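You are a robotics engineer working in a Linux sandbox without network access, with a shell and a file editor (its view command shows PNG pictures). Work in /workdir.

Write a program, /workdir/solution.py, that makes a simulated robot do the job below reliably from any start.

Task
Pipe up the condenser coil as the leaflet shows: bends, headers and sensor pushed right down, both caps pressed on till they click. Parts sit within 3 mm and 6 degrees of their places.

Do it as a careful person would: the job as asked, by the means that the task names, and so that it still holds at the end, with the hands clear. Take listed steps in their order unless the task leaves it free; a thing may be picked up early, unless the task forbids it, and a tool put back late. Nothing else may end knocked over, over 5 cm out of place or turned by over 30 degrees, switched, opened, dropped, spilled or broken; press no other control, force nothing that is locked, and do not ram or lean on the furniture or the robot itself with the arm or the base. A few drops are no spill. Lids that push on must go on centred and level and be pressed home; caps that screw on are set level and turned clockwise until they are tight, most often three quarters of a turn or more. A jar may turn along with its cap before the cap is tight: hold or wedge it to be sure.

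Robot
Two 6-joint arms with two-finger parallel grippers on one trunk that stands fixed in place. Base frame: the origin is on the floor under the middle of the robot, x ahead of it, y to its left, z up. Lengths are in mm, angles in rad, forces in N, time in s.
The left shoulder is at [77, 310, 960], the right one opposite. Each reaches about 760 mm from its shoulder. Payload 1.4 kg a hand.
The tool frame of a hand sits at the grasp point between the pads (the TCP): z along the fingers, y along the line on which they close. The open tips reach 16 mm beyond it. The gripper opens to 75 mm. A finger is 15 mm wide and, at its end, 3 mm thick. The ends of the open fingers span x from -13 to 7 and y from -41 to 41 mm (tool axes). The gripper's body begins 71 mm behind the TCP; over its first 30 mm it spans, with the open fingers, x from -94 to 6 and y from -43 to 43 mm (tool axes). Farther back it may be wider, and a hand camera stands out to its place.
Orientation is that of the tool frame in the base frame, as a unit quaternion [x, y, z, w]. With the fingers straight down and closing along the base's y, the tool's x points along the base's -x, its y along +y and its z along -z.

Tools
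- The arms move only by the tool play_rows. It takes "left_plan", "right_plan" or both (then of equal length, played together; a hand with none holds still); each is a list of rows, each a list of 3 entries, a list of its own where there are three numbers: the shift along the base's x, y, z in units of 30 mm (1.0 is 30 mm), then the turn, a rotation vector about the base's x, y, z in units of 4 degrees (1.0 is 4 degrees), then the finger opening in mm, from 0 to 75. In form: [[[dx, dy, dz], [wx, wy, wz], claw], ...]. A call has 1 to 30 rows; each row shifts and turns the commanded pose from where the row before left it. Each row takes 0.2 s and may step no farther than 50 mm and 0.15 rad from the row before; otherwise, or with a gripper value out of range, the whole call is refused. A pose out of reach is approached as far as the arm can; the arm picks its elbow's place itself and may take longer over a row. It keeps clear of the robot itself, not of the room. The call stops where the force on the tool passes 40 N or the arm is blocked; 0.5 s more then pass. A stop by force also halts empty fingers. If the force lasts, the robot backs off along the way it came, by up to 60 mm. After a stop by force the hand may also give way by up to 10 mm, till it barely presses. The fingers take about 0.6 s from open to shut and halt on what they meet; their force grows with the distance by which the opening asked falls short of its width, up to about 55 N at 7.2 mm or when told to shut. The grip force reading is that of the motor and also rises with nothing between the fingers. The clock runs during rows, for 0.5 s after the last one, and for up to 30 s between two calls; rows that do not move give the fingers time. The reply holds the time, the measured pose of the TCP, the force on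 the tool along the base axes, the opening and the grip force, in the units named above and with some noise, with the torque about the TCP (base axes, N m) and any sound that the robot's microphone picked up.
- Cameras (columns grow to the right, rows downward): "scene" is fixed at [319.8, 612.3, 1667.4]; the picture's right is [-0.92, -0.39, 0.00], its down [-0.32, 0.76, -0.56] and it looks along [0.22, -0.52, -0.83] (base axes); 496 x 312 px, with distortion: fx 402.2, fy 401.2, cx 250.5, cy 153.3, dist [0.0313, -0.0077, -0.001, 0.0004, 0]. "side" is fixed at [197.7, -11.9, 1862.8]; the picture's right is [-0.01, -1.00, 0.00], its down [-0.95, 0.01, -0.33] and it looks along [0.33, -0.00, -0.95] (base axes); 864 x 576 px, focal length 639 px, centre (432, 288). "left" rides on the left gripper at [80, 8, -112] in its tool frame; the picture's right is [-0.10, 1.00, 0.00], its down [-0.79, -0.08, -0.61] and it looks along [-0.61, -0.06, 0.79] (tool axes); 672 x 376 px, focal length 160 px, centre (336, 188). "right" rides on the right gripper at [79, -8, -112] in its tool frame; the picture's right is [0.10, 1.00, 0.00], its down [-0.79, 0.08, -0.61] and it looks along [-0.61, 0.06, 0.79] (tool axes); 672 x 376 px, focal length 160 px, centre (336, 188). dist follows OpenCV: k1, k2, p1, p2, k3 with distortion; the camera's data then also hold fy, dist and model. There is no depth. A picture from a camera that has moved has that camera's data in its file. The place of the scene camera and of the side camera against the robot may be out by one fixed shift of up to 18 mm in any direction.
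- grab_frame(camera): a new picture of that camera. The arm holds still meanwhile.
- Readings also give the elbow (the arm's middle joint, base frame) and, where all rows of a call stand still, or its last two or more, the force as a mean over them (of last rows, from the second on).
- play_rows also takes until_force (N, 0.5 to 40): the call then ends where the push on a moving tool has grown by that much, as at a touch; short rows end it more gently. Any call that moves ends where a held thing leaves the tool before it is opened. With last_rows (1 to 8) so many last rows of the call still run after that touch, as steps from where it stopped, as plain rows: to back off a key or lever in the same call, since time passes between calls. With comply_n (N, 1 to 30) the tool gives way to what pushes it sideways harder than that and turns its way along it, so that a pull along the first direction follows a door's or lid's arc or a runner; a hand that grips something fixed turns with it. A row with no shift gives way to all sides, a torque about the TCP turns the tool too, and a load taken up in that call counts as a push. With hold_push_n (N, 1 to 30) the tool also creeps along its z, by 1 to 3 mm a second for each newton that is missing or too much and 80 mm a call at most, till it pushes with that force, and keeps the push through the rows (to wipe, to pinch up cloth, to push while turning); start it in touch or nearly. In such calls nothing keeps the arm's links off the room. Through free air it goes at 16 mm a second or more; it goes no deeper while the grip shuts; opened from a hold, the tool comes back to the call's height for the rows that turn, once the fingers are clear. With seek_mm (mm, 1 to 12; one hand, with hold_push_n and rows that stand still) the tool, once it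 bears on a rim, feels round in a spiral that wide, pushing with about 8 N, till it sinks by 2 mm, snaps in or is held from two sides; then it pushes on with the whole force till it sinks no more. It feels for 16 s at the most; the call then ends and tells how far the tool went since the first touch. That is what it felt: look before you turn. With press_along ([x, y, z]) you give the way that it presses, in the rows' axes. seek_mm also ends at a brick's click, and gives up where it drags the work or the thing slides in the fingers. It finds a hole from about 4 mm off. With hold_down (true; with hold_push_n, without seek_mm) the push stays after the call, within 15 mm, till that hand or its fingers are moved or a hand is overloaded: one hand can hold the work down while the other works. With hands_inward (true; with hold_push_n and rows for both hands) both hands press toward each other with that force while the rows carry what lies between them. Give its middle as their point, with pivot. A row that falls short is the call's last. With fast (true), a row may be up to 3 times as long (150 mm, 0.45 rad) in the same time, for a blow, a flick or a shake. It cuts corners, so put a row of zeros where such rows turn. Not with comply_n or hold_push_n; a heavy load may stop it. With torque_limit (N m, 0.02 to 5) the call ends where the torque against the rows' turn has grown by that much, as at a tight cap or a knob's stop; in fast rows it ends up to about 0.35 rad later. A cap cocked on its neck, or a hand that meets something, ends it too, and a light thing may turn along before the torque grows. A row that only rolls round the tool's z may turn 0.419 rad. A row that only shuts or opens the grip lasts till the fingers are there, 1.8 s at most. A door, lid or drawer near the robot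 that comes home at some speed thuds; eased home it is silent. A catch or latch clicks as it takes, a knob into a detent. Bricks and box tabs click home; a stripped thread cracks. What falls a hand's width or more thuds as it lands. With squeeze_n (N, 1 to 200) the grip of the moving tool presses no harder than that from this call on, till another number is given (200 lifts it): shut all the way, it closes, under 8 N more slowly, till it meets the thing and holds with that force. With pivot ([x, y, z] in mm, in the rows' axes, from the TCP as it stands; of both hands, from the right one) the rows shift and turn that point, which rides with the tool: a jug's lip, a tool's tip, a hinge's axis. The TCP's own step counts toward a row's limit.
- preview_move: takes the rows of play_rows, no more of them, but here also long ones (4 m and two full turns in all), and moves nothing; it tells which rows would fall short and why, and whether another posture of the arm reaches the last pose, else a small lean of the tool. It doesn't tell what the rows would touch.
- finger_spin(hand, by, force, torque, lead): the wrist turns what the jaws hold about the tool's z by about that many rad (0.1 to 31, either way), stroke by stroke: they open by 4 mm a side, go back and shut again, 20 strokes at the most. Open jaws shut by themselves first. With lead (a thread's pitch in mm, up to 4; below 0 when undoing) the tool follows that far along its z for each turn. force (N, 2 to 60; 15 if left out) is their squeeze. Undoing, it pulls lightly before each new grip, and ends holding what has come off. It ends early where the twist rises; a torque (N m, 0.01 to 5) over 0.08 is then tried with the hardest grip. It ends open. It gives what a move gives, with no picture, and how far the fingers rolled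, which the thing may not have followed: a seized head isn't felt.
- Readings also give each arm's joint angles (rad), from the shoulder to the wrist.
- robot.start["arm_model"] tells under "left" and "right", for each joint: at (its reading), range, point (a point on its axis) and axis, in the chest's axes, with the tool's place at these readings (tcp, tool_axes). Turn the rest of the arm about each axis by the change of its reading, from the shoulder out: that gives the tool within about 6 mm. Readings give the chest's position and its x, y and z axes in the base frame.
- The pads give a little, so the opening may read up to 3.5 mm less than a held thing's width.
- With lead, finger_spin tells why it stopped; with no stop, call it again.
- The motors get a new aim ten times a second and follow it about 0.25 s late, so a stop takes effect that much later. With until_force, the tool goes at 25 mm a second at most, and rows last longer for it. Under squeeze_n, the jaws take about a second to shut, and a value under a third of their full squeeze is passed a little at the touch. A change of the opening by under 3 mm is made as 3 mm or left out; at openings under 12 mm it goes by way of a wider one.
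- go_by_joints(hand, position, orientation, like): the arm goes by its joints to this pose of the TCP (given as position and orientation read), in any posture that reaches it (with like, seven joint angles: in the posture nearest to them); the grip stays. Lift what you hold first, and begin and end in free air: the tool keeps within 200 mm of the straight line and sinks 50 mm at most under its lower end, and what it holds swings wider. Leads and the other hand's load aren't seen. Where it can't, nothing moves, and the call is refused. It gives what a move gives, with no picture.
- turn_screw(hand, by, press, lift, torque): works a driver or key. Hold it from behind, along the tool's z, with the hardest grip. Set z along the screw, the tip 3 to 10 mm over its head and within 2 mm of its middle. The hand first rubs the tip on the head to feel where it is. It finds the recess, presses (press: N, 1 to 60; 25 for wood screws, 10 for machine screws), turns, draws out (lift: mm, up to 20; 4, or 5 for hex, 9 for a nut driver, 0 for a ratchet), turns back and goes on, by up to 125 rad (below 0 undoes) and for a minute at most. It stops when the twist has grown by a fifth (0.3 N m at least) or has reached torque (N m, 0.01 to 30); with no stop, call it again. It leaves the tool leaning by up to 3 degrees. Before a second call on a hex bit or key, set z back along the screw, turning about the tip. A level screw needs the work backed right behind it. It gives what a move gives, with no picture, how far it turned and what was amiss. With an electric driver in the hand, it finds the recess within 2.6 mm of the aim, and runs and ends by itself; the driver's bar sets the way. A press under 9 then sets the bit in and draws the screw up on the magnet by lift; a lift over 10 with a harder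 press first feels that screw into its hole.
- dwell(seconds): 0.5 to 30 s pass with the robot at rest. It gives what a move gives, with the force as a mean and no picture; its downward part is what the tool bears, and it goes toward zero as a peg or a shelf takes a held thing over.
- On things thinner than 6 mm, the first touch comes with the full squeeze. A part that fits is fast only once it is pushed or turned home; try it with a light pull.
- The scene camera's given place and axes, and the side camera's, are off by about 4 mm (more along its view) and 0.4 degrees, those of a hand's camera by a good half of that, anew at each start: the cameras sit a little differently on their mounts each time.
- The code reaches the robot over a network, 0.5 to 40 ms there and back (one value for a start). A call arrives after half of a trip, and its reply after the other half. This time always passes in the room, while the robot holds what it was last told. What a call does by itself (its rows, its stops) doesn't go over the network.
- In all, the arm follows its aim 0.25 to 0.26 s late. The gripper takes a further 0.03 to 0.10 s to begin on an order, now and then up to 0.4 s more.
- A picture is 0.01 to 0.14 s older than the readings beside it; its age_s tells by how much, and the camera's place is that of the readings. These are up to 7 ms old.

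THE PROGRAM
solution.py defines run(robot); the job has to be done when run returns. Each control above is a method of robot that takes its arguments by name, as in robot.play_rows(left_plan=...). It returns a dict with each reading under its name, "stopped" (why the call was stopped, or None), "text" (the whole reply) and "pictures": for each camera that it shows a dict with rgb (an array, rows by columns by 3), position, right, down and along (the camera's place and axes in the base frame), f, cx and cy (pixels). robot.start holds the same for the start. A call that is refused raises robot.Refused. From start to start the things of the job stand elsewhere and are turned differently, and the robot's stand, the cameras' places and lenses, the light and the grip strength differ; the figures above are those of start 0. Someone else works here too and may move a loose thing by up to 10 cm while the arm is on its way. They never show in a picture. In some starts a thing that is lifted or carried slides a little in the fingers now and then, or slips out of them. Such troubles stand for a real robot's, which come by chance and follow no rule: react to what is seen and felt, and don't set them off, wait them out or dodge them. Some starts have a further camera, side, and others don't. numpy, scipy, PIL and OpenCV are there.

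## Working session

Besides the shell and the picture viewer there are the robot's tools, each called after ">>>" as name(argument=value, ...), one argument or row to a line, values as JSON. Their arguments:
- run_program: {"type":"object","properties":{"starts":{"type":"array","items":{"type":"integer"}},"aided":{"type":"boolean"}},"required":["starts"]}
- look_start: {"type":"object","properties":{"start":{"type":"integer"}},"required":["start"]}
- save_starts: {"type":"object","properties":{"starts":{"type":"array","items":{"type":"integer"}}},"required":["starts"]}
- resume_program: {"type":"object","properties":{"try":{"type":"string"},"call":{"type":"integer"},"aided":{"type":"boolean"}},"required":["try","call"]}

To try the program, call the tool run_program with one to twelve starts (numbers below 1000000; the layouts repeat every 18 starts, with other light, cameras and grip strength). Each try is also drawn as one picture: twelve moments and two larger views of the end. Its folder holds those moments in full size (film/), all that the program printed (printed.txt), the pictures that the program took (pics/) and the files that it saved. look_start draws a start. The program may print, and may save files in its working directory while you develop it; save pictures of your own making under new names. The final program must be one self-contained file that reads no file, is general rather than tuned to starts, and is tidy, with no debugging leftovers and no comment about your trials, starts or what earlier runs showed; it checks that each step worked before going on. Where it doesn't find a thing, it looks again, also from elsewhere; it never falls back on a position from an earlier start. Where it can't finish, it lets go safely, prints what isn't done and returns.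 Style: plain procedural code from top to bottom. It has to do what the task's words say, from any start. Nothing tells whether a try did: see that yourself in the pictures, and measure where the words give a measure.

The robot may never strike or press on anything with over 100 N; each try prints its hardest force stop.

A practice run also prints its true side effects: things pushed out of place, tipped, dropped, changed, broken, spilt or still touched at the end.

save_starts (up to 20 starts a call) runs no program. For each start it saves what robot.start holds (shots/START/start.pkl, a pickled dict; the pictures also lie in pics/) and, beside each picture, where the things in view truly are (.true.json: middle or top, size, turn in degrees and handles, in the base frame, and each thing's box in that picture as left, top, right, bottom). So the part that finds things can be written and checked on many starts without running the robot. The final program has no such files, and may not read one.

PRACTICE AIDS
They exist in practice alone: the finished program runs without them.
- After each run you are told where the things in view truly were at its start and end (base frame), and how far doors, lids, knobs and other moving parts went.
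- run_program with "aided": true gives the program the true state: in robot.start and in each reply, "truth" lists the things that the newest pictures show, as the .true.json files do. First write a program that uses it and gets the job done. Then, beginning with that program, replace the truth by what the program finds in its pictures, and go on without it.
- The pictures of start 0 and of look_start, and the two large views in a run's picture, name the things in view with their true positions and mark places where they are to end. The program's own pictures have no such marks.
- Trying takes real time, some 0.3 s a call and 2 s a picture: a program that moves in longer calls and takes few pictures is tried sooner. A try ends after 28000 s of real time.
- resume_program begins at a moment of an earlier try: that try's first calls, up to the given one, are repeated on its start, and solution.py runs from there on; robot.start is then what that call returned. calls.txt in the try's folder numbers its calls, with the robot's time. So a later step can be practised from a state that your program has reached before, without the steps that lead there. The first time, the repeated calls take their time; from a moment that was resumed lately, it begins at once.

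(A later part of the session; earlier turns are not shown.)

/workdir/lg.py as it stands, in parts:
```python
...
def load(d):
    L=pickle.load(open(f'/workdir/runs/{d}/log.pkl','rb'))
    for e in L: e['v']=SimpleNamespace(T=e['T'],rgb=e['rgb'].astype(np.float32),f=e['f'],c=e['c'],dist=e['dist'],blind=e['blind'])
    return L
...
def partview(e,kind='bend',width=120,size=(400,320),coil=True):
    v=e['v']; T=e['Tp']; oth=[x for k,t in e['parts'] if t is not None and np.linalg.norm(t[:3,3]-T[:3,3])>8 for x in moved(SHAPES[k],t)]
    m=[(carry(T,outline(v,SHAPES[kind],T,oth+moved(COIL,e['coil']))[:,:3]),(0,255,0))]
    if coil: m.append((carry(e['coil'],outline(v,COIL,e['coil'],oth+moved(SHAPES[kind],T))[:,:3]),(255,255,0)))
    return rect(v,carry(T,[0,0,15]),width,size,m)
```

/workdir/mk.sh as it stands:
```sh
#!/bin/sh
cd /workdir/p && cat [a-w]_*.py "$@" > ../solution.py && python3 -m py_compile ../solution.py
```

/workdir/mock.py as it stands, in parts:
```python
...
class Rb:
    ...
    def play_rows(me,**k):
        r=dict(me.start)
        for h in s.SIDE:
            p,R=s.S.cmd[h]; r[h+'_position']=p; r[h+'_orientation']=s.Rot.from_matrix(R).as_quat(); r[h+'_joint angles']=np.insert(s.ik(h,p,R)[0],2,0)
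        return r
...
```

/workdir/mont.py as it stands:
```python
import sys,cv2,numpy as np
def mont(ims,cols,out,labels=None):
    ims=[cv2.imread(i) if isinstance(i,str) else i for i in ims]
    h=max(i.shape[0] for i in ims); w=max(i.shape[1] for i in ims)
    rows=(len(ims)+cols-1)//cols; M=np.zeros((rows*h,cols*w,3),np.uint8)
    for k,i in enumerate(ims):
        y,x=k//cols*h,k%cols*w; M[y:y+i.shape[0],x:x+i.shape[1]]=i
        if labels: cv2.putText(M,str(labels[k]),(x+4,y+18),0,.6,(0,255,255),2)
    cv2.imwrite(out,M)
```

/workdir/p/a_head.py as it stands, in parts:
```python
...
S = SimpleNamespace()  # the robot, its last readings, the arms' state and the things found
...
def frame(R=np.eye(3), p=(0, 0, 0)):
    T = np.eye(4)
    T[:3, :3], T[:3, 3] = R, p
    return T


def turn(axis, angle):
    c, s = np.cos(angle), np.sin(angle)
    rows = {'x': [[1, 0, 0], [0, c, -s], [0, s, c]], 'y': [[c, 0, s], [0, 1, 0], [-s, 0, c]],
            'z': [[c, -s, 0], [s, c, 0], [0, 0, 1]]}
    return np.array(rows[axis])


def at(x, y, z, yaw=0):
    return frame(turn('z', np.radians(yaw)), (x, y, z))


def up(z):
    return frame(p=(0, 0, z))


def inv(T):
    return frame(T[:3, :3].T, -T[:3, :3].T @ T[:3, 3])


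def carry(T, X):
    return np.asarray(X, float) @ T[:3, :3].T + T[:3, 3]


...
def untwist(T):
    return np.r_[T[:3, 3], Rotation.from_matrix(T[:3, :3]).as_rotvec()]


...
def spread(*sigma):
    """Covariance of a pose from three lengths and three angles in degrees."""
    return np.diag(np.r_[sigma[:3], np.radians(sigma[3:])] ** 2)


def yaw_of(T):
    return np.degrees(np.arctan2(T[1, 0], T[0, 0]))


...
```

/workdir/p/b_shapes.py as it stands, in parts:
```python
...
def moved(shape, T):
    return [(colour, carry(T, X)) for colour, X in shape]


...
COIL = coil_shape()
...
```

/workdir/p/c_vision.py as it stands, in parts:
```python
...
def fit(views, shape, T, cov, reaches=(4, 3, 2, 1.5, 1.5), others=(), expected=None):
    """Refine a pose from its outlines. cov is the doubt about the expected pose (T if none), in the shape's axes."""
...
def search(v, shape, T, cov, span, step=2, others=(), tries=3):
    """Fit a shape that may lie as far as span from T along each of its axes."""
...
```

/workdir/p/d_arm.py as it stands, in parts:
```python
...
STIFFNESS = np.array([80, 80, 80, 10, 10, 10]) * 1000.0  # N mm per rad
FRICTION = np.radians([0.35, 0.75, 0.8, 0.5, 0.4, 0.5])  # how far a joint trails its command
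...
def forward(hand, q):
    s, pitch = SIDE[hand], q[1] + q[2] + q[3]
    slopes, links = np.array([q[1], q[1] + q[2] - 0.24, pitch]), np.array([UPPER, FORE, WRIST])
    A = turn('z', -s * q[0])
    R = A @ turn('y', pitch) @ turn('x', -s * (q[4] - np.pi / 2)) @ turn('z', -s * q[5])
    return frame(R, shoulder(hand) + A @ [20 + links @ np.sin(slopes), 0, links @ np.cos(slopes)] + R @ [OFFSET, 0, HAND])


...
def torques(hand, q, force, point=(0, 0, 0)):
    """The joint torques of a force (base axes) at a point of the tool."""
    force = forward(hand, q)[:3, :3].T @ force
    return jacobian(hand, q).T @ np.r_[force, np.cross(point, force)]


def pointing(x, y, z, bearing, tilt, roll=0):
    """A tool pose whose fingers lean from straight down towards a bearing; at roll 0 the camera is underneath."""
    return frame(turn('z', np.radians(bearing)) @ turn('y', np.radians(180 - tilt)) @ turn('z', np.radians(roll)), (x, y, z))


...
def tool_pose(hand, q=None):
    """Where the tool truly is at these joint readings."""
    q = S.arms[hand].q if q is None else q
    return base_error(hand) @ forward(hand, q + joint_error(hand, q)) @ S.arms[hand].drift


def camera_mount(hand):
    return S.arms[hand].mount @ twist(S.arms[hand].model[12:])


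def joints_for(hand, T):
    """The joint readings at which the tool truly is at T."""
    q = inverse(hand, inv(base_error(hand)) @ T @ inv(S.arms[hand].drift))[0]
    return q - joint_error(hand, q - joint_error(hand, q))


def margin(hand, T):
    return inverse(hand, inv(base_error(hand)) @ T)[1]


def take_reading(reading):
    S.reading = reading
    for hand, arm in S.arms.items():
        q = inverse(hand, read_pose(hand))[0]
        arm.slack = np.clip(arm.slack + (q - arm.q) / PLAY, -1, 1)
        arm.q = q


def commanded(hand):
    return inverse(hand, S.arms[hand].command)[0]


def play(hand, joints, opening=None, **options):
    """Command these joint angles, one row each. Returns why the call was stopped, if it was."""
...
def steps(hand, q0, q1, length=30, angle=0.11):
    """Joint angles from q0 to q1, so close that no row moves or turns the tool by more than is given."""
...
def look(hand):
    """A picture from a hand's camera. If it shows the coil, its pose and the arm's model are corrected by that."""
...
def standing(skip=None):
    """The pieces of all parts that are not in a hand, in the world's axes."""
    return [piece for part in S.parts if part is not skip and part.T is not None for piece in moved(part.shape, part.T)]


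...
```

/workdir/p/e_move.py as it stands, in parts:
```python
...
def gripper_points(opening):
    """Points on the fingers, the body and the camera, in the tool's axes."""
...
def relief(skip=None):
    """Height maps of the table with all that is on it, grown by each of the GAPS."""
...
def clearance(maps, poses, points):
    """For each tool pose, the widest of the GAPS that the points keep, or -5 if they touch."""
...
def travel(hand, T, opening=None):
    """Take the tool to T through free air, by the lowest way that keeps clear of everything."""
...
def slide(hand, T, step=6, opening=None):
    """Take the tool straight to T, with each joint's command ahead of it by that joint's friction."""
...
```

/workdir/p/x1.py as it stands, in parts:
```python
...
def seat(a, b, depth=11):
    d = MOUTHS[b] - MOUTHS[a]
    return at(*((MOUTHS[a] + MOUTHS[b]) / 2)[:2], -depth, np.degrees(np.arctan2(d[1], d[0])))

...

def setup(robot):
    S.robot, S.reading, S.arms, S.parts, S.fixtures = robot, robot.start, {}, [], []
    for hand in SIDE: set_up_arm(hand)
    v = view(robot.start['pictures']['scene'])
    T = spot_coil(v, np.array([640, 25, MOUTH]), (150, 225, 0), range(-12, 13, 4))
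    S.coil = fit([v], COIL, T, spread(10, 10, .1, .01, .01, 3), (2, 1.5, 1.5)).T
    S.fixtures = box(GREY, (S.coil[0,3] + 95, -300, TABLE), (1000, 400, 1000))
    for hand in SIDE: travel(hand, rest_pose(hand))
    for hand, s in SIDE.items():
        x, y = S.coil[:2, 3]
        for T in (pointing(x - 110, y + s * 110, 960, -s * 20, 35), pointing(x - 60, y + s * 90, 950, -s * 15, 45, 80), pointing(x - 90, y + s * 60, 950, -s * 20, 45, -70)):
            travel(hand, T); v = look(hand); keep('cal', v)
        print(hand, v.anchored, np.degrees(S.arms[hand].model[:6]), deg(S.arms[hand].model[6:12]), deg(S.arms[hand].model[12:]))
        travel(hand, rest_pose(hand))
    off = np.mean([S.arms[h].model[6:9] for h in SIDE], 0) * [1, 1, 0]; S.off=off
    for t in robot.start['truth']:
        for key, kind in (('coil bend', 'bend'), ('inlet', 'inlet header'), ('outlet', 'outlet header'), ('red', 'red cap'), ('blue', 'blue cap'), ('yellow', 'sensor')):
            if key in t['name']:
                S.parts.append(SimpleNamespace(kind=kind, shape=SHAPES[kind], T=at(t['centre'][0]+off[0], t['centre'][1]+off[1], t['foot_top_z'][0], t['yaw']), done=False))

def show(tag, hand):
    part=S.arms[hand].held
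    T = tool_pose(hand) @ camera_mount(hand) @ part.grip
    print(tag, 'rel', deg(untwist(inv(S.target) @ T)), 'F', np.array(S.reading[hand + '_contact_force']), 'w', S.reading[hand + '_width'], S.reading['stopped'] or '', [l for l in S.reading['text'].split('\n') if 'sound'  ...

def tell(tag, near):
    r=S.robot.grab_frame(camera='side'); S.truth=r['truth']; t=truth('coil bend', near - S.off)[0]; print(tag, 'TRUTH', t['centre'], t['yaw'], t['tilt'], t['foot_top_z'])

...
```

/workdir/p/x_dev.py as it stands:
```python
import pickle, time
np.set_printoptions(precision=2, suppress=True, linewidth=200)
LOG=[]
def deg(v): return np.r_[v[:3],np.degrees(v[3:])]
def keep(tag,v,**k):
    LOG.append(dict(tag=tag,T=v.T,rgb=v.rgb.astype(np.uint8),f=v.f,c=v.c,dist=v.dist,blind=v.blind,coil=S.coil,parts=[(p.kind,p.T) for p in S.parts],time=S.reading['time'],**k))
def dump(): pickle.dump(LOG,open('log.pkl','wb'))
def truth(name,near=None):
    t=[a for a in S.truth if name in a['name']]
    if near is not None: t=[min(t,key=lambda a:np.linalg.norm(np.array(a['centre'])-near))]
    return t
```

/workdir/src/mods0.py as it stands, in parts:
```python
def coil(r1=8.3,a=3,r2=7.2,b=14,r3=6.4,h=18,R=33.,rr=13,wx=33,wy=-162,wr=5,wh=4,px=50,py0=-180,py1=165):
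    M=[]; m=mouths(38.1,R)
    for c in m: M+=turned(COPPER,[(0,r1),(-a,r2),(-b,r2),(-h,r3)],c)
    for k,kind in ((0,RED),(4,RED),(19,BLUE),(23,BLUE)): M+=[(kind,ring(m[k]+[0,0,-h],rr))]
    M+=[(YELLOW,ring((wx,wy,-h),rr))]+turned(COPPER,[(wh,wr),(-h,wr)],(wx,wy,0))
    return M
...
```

View /workdir/v/a.png

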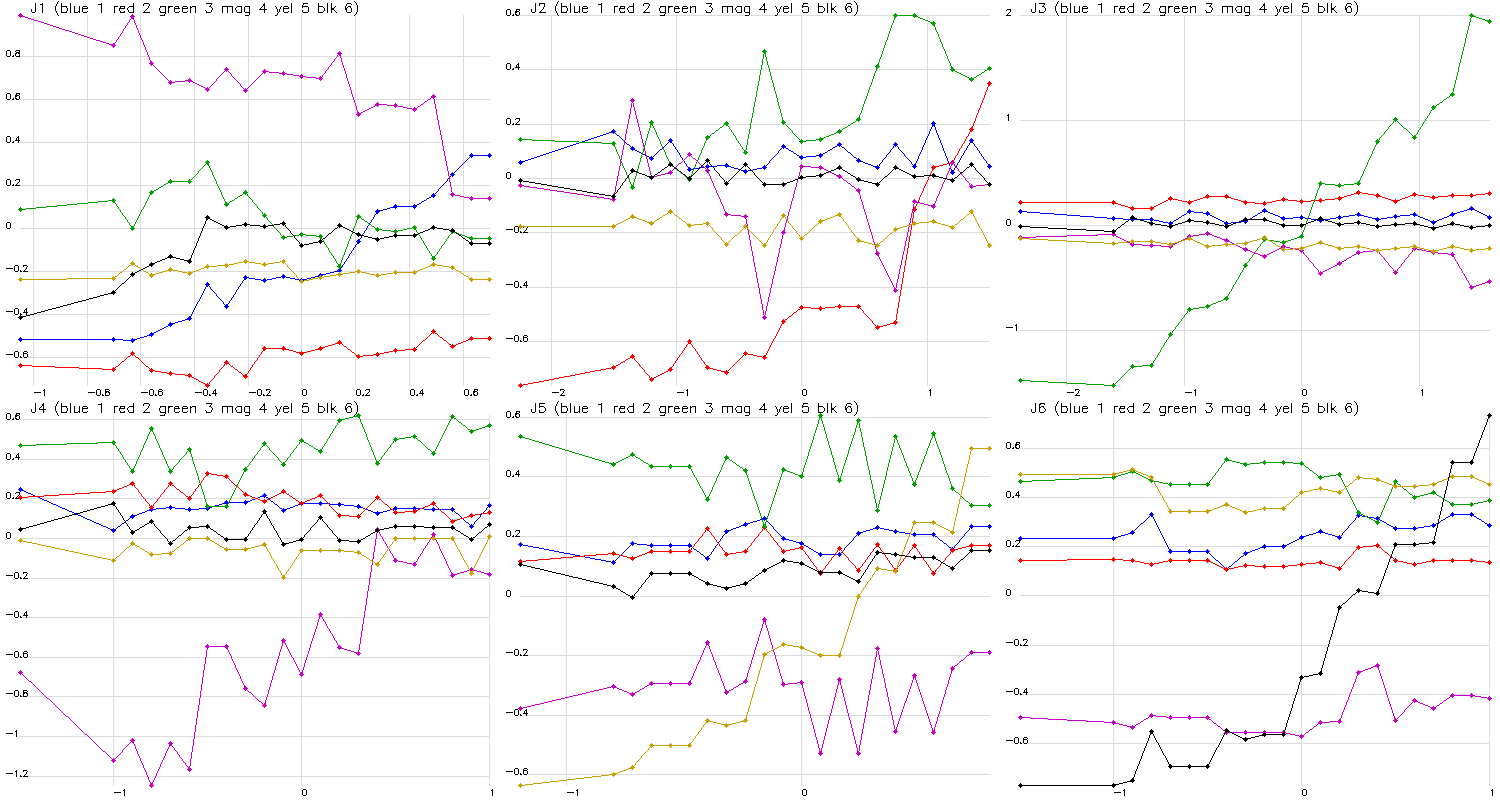

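```bash
cd /workdir/p && python3 - <<'EOF'
s=open('x1.py').read()
a=s.index('def aim'); b=s.index('def setup'); c=s.index('def run')
open('x_lib.py','w').write(s[:a]+'''
def aim(hand, T, point=(0,0,0), tol=0.7, tries=6, back=12, lead=None, ztol=1.5):
    arm=S.arms[hand]
    way = joints_for(hand, T) - joints_for(hand, up(back) @ T); sense=np.where(way<0,-1,1)
    way = sense*np.maximum(abs(way), FRICTION); arm.slack=sense*1.; goal=joints_for(hand,T)
    if lead is None: lead = sense * FRICTION
    out=[]
    for k in range(tries):
        start=goal-way-sense*FRICTION
        play(hand, steps(hand, commanded(hand), start) + [start]+[goal + lead - way*a for a in (1,.66,.33,0)])
        e = carry(tool_pose(hand), point) - carry(T, point); out.append(e.round(1))
        if np.linalg.norm(e[:2]) < tol and abs(e[2]) < ztol: break
        lead = lead + np.clip(goal - arm.q,-2*FRICTION,2*FRICTION) / (k+1.2)
    print('   aim',*out)
    return lead

def across(theta,side,z=12.5):
    R=turn('z',side*np.pi/2)@turn('y',np.radians(180-theta)); return frame(R,np.array([0,0,z])-R@[3,0,16])
'''+s[b:c])
EOF
cat > x3.py <<'EOF'
def run(robot):
  setup(robot)
  try:
    hand='right'; other='left'; arm=S.arms[hand]
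    part=min([p for p in S.parts if p.kind == 'bend' and p.T[2,3] > 742], key=lambda p: p.T[1, 3])
    if abs(yaw_of(part.T))>90: part.T=part.T@at(0,0,0,180)
    g=across(42,1); target=S.coil@seat(21,22,0); S.target=target
    print('margins',margin(hand,part.T@g),margin(hand,target@g),clearance(relief(part),(part.T@g)[None],gripper_points(66)))
    travel(hand, up(45)@part.T@g, 66)
    v = look(hand); f = search(v, part.shape, part.T, spread(8, 8, 1, .3, .3, 4), (14, 14, 0), others=standing(part)); keep('pre', v, Tp=f.T)
    print('found', v.anchored, f.score, f.count, deg(untwist(inv(part.T) @ f.T))); part.T = f.T
    aim(hand, up(3)@part.T @ g, tol=1.2)
    v = look(hand); f = fit([v], part.shape, part.T, spread(2, 2, 1, .3, .3, 2), others=standing(part)); keep('pre2', v, Tp=f.T)
    print('found', v.anchored, f.score, f.count, deg(untwist(inv(part.T) @ f.T))); part.T = f.T
    aim(hand, part.T @ g, tol=1.2)
    print('grasp err', deg(untwist(inv(part.T) @ tool_pose(hand)@inv(g))))
    play(hand, [commanded(hand)], 0); print('width', S.reading[hand + '_width'], S.reading[hand + '_finger_force'])
    print('grasp err', deg(untwist(inv(part.T) @ tool_pose(hand)@inv(g))))
    part.grip = inv(tool_pose(hand) @ camera_mount(hand)) @ part.T; arm.held = part; p0=part.T[:3,3]; part.T = None
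    slide(hand, up(30) @ tool_pose(hand),3); tell('lifted',p0+[0,0,50])
    def goal(z,dx=0,dy=0): return frame(p=(dx,dy,z))@target @ inv(part.grip) @ inv(camera_mount(hand))
    travel(hand, goal(20))
    x,y=target[:2,3]; travel(other, pointing(x-90, y+170, 900, -50, 50))
    def measure(both=False):
        v = look(hand); f = fit([v], part.shape, v.T @ part.grip, spread(2, 2, 2, 5, 5, 4), others=standing()+moved(COIL,S.coil)); keep('held', v, Tp=f.T)
        print('  held', v.anchored, round(f.score,2), f.count, deg(untwist(inv(v.T @ part.grip) @ f.T)), deg(np.sqrt(np.diag(f.cov))))
        w = look(other); w.blind = w.blind + v.blind; f2 = fit([v,w], part.shape, f.T, spread(2, 2, 2, 5, 5, 4), others=standing()+moved(COIL,S.coil)); keep('other', w, Tp=f2.T)
        print('  both', w.anchored, round(f2.score,2), f2.count,deg(untwist(inv(f.T)@f2.T)),deg(np.sqrt(np.diag(f2.cov))));  part.grip = inv(v.T) @ f2.T
        return (camera_mount(hand) @ part.grip)[:3, 3]
    foot=measure(); tell('hover',target[:3,3]); lead=None
    for method in ('plain','spiral','seek'):
      for dx,dy in ((0,0),(2.5,0),(0,2.5),(-3,-2)):
        print(method,dx,dy); lead=aim(hand,goal(3,dx,dy),foot,lead=lead); show('  start',hand)
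        q0 = joints_for(hand, goal(3,dx,dy)); c0 = commanded(hand)
        def cmd(z,F,ex=0,ey=0): return c0+joints_for(hand,goal(z,dx+ex,dy+ey))-q0+torques(hand,q0,[0,0,-F],foot)/STIFFNESS
        if method=='plain':
            play(hand,[cmd(z,0) for z in (1,-1,-3,-5)]+[cmd(-6,F) for F in (1,2,3,4)])
        elif method=='spiral':
            play(hand,[cmd(z,0) for z in (1,-1,-3,-5)]+[cmd(-6,F) for F in (1,2)]); show('  touch',hand)
            play(hand,[cmd(-6,2,r*np.cos(k),r*np.sin(k)) for k,r in enumerate(np.r_[np.linspace(3,14,22),9,5,2,0])])
        else:
            play(hand,[commanded(hand)]*3,hold_push_n=8,seek_mm=6,press_along=[0,0,-1]); print([l for l in S.reading['text'].split('\n') if ':' not in l or not l.startswith(('left','right','chest'))])
        show('  end',hand); tell('  ',target[:3,3])
        if method=='seek':
            for k in range(8):
                if S.reading[hand+'_position'][2]>goal(12)[2,3]: break
                take_reading(robot.play_rows(**{hand+'_plan':[[[0,0,.17],[0,0,0],0]]*3}))
            T=forward(hand,joints_for(hand,goal(20))); take_reading(robot.go_by_joints(hand=hand,position=T[:3,3].tolist(),orientation=Rotation.from_matrix(T[:3,:3]).as_quat().tolist())); arm.command=T; print('   ups',k,np.degrees(arm.q-commanded(hand)))
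        else:
            play(hand,[cmd(z,0) for z in (-5,0,5,10,15,20,25)])
        foot=measure()
  finally: dump()
EOF
../mk.sh x_dev.py x_lib.py x3.py
```

```text
(no output)
```

>>> run_program(
  starts=[0],
  aided=true,
)

```text
start 0: the program ran to its end; ended at 360 s after 186 calls; force stops 0; side effects: coil bend9 is still touched; picture: runs/010_start0/film.png
truly, at the start (base frame, mm): copper coil bend middle [491.0, 237.0, 761.0], turned -173.0 degrees; copper coil bend middle [496.0, 159.0, 766.0], turned -7.0 degrees; copper coil bend middle [491.0, 118.0, 766.0], turned -7.0 degrees; copper coil bend middle [486.0, 76.0, 766.0], turned -7.0 degrees; copper coil bend middle [481.0, 34.0, 766.0], turned -7.0 degrees; copper coil bend middle [475.0, -7.0, 766.0], turned -7.0 degrees; copper coil bend middle [470.0, -49.0, 766.0], turned -7.0 degrees; copper coil bend middle [465.0, -91.0, 766.0], turned -7.0 degrees; copper coil bend middle [460.0, -132.0, 766.0], turned -7.0 degrees; copper coil bend middle [455.0, -174.0, 766.0], turned -7.0 degrees; inlet header middle [676.0, 309.0, 793.0], turned 4.0 degrees; outlet header middle [655.0, -204.0, 793.0], turned 0.0 degrees; yellow coil sensor middle [515.0, -306.0, 767.0], turned -168.0 degrees; red header cap middle [538.0, 388.0, 749.0], turned -148.0 degrees; blue header cap middle [776.0, -257.0, 749.0], turned -102.0 degrees
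truly, at the end (base frame, mm): copper coil bend middle [491.0, 237.0, 761.0], turned -173.0 degrees; copper coil bend middle [497.0, 160.0, 766.0], turned -7.0 degrees; copper coil bend middle [492.0, 119.0, 766.0], turned -7.0 degrees; copper coil bend middle [486.0, 77.0, 766.0], turned -7.0 degrees; copper coil bend middle [481.0, 35.0, 766.0], turned -7.0 degrees; copper coil bend middle [478.0, -7.0, 766.0], turned -7.0 degrees; copper coil bend middle [472.0, -48.0, 766.0], turned -7.0 degrees; copper coil bend middle [468.0, -90.0, 766.0], turned -7.0 degrees; copper coil bend middle [462.0, -132.0, 766.0], turned -6.0 degrees; copper coil bend middle [616.0, -13.0, 892.0], turned -90.0 degrees; inlet header middle [676.0, 309.0, 793.0], turned 4.0 degrees; outlet header middle [655.0, -204.0, 793.0], turned 0.0 degrees; yellow coil sensor middle [515.0, -306.0, 767.0], turned -168.0 degrees; red header cap middle [538.0, 388.0, 749.0], turned -148.0 degrees; blue header cap middle [776.0, -257.0, 749.0], turned -102.0 degrees; bend holder block middle [479.0, 14.0, 747.0], turned -97.0 degrees
.5  2.   3.7] [-0.6  1.8  1.4] [-0.6  1.8  2.8]
  start rel [-1.84 -0.55  5.81  0.19  0.09  0.1 ] F [8.1 5.3 1. ] w 49.0  []
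['time: 240.2', 'the right tool went since the first touch: [-0.3, 0.4, -0.3]']
  end rel [-1.91  0.73 -9.28  2.36  0.07 -0.96] F [-11.1  -8.6   8. ] w 49.0  []
   TRUTH [622.0, -17.0, 866.0] -91.0 1 [845.0, 888.0]
   ups 4 [ 0.5  -0.58  1.48 -1.09  0.41  0.36]
  held True 0.74 154 [-0.2  -0.16 -0.06 -2.23  0.58  1.05] [0.27 1.26 0.17 3.45 1.   2.65]
  both True 0.76 186 [ 0.04 -1.37  0.09  0.03 -0.03 -0.88] [0.23 0.78 0.15 2.73 0.83 1.58]
seek 2.5 0
   aim [-2.8  0.9 -3.4] [-0.6  1.   1.8] [-0.8  1.7 -0.6] [-1.1  1.5 -0.2] [-1.7  1.1  0.8] [-0.5  1.6  3.4]
  start rel [-1.63  2.01  6.39  0.14  0.07  0.06] F [ 0.  -0.9 -0.3] w 49.0  []
['time: 278.1', 'the right tool went since the first touch: [0.0, 0.6, -0.1]']
  end rel [ -9.08  17.75 -18.49   8.24   2.61  -0.83] F [-4.5 -4.4  4.9] w 49.0  []
   TRUTH [639.0, -11.0, 858.0] -92.0 9 [835.0, 881.0]
   ups 6 [ 0.17 -1.58  1.29 -1.15  0.07  0.22]
  held True 0.78 195 [ 0.07  0.87  0.07 -0.06 -0.23  0.56] [0.17 0.91 0.16 3.15 0.67 1.88]
  both True 0.76 228 [ 0.05 -0.1   0.11  1.63 -0.04  0.09] [0.16 0.62 0.16 2.62 0.6  1.33]
seek 0 2.5
   aim [-0.7 -0.5 -0.3] [-0.3  0.8  5.5] [0.2 2.  0.6] [-0.  2. -1.] [-0.4  1.6 -0.7] [-0.6  0.7 -2.7]
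  start rel [-3.16 -0.56  0.34 -0.16 -0.38  0.06] F [ 3.2  1.1 -0.6] w 49.0  []
['time: 316.3', 'the right tool went since the first touch: [-1.7, -1.1, -2.4]']
  end rel [ -3.2   -0.42 -10.32   8.34   2.44   0.89] F [-3.1 -5.7  5.3] w 49.3  []
   TRUTH [621.0, -17.0, 866.0] -91.0 4 [843.0, 888.0]
   ups 6 [ 0.14 -0.87  0.85 -0.48  0.07 -0.11]
  held True 0.75 172 [-0.09  0.8  -0.66 -0.41 -0.03 -0.7 ] [0.2  1.1  0.19 3.15 0.8  2.33]
  both True 0.76 222 [ 0.08 -0.26  0.25  2.81 -0.24 -0.45] [0.19 0.57 0.19 2.46 0.7  1.24]
seek -3 -2
   aim [-0.6  3.   0.1] [-1.7  2.1  1.7] [-1.8  2.2  2.3] [-1.6  2.9  1.4] [-1.3  1.6  0.6] [-0.9  2.   1. ]
  start rel [-0.01 -3.86  3.96  0.24  0.11 -0.07] F [ 7.2  3.7 -0.2] w 49.3  []
['time: 354.2', 'the right tool went since the first touch: [0.1, 0.5, -0.3]']
  end rel [-1.61  0.63 -9.74  3.76  0.44 -1.45] F [-10.8  -7.3   8. ] w 49.3  []
   TRUTH [622.0, -17.0, 866.0] -91.0 0 [845.0, 888.0]
   ups 4 [ 0.34 -3.23  6.84 -3.37  0.42  0.43]
  held True 0.77 164 [ 0.12  0.09  0.47 -2.46 -0.05  1.15] [0.23 1.05 0.2  3.28 0.9  2.23]
  both True 0.65 170 [ 0.02 -1.54  0.14 -0.26 -0.04 -1.07] [0.21 0.73 0.17 2.86 0.78 1.54]
```

```bash
cd /workdir && d=$(ls -d runs/* | tail -1); cut -c1-200 $d/printed.txt | head -82; python3 - <<EOF
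exec(open('/workdir/lg.py').read())
L=load('$(basename $d)'); E=[e for e in L if 'Tp' in e]; E=E[:4]+E[-4:]
mont([partview(e) for e in E],4,'v/a.png',[e['tag'] for e in E])
EOF
```

```text
left True [ 0.05  0.14  0.8   0.6  -0.64  1.2 ] [ 0.43  9.94  0.01  0.05 -0.99 -0.02] [ 1.66  1.35  0.66 -0.02  0.17  0.07]
right True [0.27 0.02 0.8  0.9  0.59 2.47] [ 0.05  1.93 -0.16  0.07 -0.98  0.16] [ 1.34 -3.01 -1.86  0.1  -0.07 -0.06]
margins 45.81011356445909 12.619097506603055 [12.]
found True 0.6136363636363636 108 [-5.18  0.76  1.04 -0.02 -0.    2.04]
   aim [-2.7 -0.3 -1.8] [-0.8  0.7 -0.6]
found False 0.4967741935483871 77 [-0.28 -0.09  0.51 -0.01  0.    0.32]
   aim [-1.3  0.9 -0.2] [-0.9  1.1 -0.7] [-1.7 -0.1 -0.7] [-1.3  0.7 -0.7] [ 0.1  0.5 -0.7]
grasp err [-0.02  0.38 -0.7  -0.21  0.21 -0.02]
width 49.0 55.2
grasp err [ 0.49  1.55 -0.05  0.04  0.17  0.04]
lifted TRUTH [456.0, -173.0, 795.0] -8.0 2 [773.0, 817.0]
  held True 0.74 166 [ 0.23  0.35  0.65 -0.98  1.07 -1.18] [0.22 1.   0.22 3.35 0.87 2.1 ]
  both True 0.74 214 [ 0.   -0.88  0.12  0.79 -0.22 -2.78] [0.2  0.58 0.16 2.18 0.75 1.26]
hover TRUTH [619.0, -19.0, 899.0] -93.0 1 [878.0, 921.0]
plain 0 0
   aim [-0.6  0.8 -4.3] [-2.5  1.3 -2.1] [-2.   2.2 -3.6] [-2.5  1.  -0.1] [-2.6  1.1 -1.4] [-3.2  0.2 -1.5]
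  start rel [-0.16 -3.19  1.48 -0.24 -0.22  0.36] F [7.5 3.4 0.5] w 49.0  []
  end rel [ -1.3   -2.03 -10.4    0.16   0.31   0.11] F [-3.  -2.8 -0.4] w 49.0  []
   TRUTH [622.0, -17.0, 865.0] -90.0 1 [843.0, 887.0]
  held True 0.8 198 [-0.14  0.48  0.44 -0.38  0.69  0.64] [0.18 0.88 0.19 3.   0.69 1.82]
  both True 0.75 238 [ 0.08 -0.41  0.13  0.9  -0.19 -0.51] [0.17 0.59 0.15 2.11 0.61 1.28]
plain 2.5 0
   aim [-1.4 -0.8 -2.1] [-1.2 -0.4 -1.1] [-2.1  0.3 -0. ] [-0.9  1.2 -0.2] [0.3 0.9 1.2] [ 0.3  0.  -0.4]
  start rel [-0.01  2.78  2.55  0.09 -0.18 -0.05] F [9.3 5.4 0.6] w 49.0  []
  end rel [ 1.08 -0.13 -6.72 -0.26 -0.37 -0.15] F [3.9 2.  0.8] w 49.0  []
   TRUTH [622.0, -17.0, 866.0] -90.0 1 [845.0, 888.0]
  held True 0.79 196 [-0.09  0.4  -0.07 -0.65  0.3   0.74] [0.17 0.86 0.2  3.   0.68 1.79]
  both True 0.76 240 [ 0.08 -0.21  0.08  0.8  -0.21 -0.67] [0.16 0.61 0.16 2.25 0.61 1.3 ]
plain 0 2.5
   aim [ 1.2 -1.1 -0.5] [0.2 0.6 0.2]
  start rel [-3.13  0.24  3.23  0.03  0.02 -0.03] F [8.1 5.2 1.1] w 49.0  []
  end rel [-0.73 -0.45 -4.48  0.36 -0.24 -0.33] F [4.1 0.6 1.4] w 49.0  []
   TRUTH [622.0, -16.0, 869.0] -91.0 1 [847.0, 891.0]
  held True 0.78 194 [-0.11  0.34 -0.18 -1.08  0.07  0.63] [0.18 0.85 0.2  3.01 0.69 1.76]
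  both True 0.73 230 [ 0.08 -0.33  0.1   0.92 -0.17 -0.6 ] [0.16 0.59 0.16 2.19 0.6  1.3 ]
plain -3 -2
   aim [-2.7  2.2 -0.6] [-0.4  2.9  3. ] [-0.3  2.7  0.2] [-0.4  2.5  0.7] [-0.5  1.9 -0.9] [-1.1  2.6 -0.4]
  start rel [-0.62 -4.15  2.57 -0.12 -0.09  0.44] F [5.6 3.9 0.3] w 49.0  []
  end rel [-1.59 -1.   -8.91  1.27  0.76 -0.1 ] F [8.2 4.7 2.9] w 49.0  []
   TRUTH [622.0, -17.0, 865.0] -91.0 1 [843.0, 887.0]
  held True 0.83 204 [-0.25 -0.11  0.55 -0.89  0.89  0.15] [0.18 0.86 0.19 3.07 0.69 1.83]
  both True 0.81 255 [ 0.01  0.06  0.04  0.31 -0.13 -0.31] [0.17 0.66 0.14 2.33 0.61 1.34]
spiral 0 0
   aim [-0.1  0.6  3. ] [-0.9 -0.7 -1.9] [-2.  -0.6 -2.3] [-1.4 -0.7  5.2] [2.  0.8 4.6] [ 0.7  0.1 -2.7]
  start rel [-0.13  0.72  0.32 -0.13 -0.32 -0.06] F [-0.4  0.6 -1.2] w 49.0  []
  touch rel [ 0.82 -0.35 -4.07 -0.05 -0.28 -0.21] F [4.4 1.4 1.3] w 49.0  []
  end rel [ 1.92 -2.86 -0.5   0.51 -0.23 -0.69] F [-4.9 -2.7 -0.5] w 49.0  []
   TRUTH [619.0, -17.0, 875.0] -91.0 1 [853.0, 896.0]
  held True 0.8 198 [ 0.01  0.14 -0.03 -0.87 -0.02  0.53] [0.17 0.85 0.19 3.02 0.67 1.77]
  both True 0.79 243 [ 0.06 -0.17  0.08  0.98 -0.04 -0.17] [0.16 0.58 0.16 2.41 0.62 1.28]
spiral 2.5 0
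   aim [-2.   2.3 -2.2] [-1.9  4.3  1.5] [-0.8  3.4  1.8] [-0.3  2.1 -0.2] [-1.9  1.5 -1.8] [-1.3  1.6  0.1]
  start rel [-1.63  1.18  3.09  0.08  0.11  0.13] F [4.  2.1 0.3] w 49.0  []
  touch rel [-2.06  3.6   0.22  0.88  0.4  -0.13] F [ 0.3 -0.2  2.1] w 49.0  []
  end rel [-1.34 -1.55 -0.02  0.18  0.04 -0.62] F [-6.5 -2.9 -0.7] w 49.0  []
   TRUTH [619.0, -12.0, 874.0] -91.0 0 [853.0, 896.0]
  held True 0.83 203 [-0.02  0.35 -0.02 -0.91  0.1   0.13] [0.17 0.89 0.18 3.03 0.66 1.79]
  both True 0.76 235 [ 0.09 -0.29  0.14  1.36 -0.27 -0.48] [0.16 0.6  0.15 2.26 0.63 1.32]
spiral 0 2.5
   aim [0.2 3.9 7.8] [-1.7  2.  -2.5] [-1.1  1.8  0.9] [0.1 2.6 3.5] [-1.4  1.7 -2.3] [0.5 3.2 0.8]
  start rel [-5.74  0.51  3.77  0.22  0.21  0.35] F [9.1 4.9 0.2] w 49.0  []
  touch rel [-3.33 -1.91 -2.2   0.08  0.05 -0.11] F [0.6 0.6 2.4] w 49.0  []
  end rel [-2.26 -1.55 -1.96  0.69 -0.12 -0.69] F [-5.3 -3.2 -0.1] w 49.0  []
   TRUTH [622.0, -17.0, 872.0] -91.0 0 [851.0, 894.0]
  held True 0.82 202 [-0.15  0.33 -0.18 -1.31  0.29  0.44] [0.18 0.87 0.19 3.01 0.68 1.8 ]
  both True 0.75 236 [ 0.01 -0.26  0.09  0.63  0.12  0.39] [0.16 0.59 0.15 2.28 0.6  1.3 ]
spiral -3 -2
   aim [ 1.4 -0.7 -1. ] [-2.1 -0.1 -0.9] [-1.   1.4  1.2] [-1.5  0.8  0.3] [-0.5  1.3  1.6] [-1.2  1.3  0.2]
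  start rel [ 0.69 -4.24  3.15 -0.14  0.14 -0.17] F [4.1 1.7 0.4] w 49.0  []
  touch rel [-1.21 -0.08 -2.32  1.05  0.72 -0.25] F [6.1 3.1 2.4] w 49.0  []
  end rel [ 2.95 -5.58  0.39  0.55 -0.12 -0.59] F [-8.3 -5.8 -1.1] w 49.0  []
   TRUTH [615.0, -18.0, 875.0] -92.0 1 [853.0, 896.0]
  held True 0.82 205 [-0.11 -0.02  0.52 -0.05  0.38 -0.19] [0.16 0.83 0.18 3.02 0.67 1.75]
  both True 0.76 235 [ 0.06 -0.12  0.05  0.53 -0.17 -0.58] [0.16 0.59 0.15 2.33 0.63 1.33]
seek 0 0
   aim [-1.   3.2 -1.9] [-1.3  1.9  1.2] [-2.1  1.9 -1.2] [-1.5  2.   3.7] [-0.6  1.8  1.4] [-0.6  1.8  2.8]
  start rel [-1.84 -0.55  5.81  0.19  0.09  0.1 ] F [8.1 5.3 1. ] w 49.0  []
['time: 240.2', 'the right tool went since the first touch: [-0.3, 0.4, -0.3]']
  end rel [-1.91  0.73 -9.28  2.36  0.07 -0.96] F [-11.1  -8.6   8. ] w 49.0  []
   TRUTH [622.0, -17.0, 866.0] -91.0 1 [845.0, 888.0]
   ups 4 [ 0.5  -0.58  1.48 -1.09  0.41  0.36]
  held True 0.74 154 [-0.2  -0.16 -0.06 -2.23  0.58  1.05] [0.27 1.26 0.17 3.45 1.   2.65]
```

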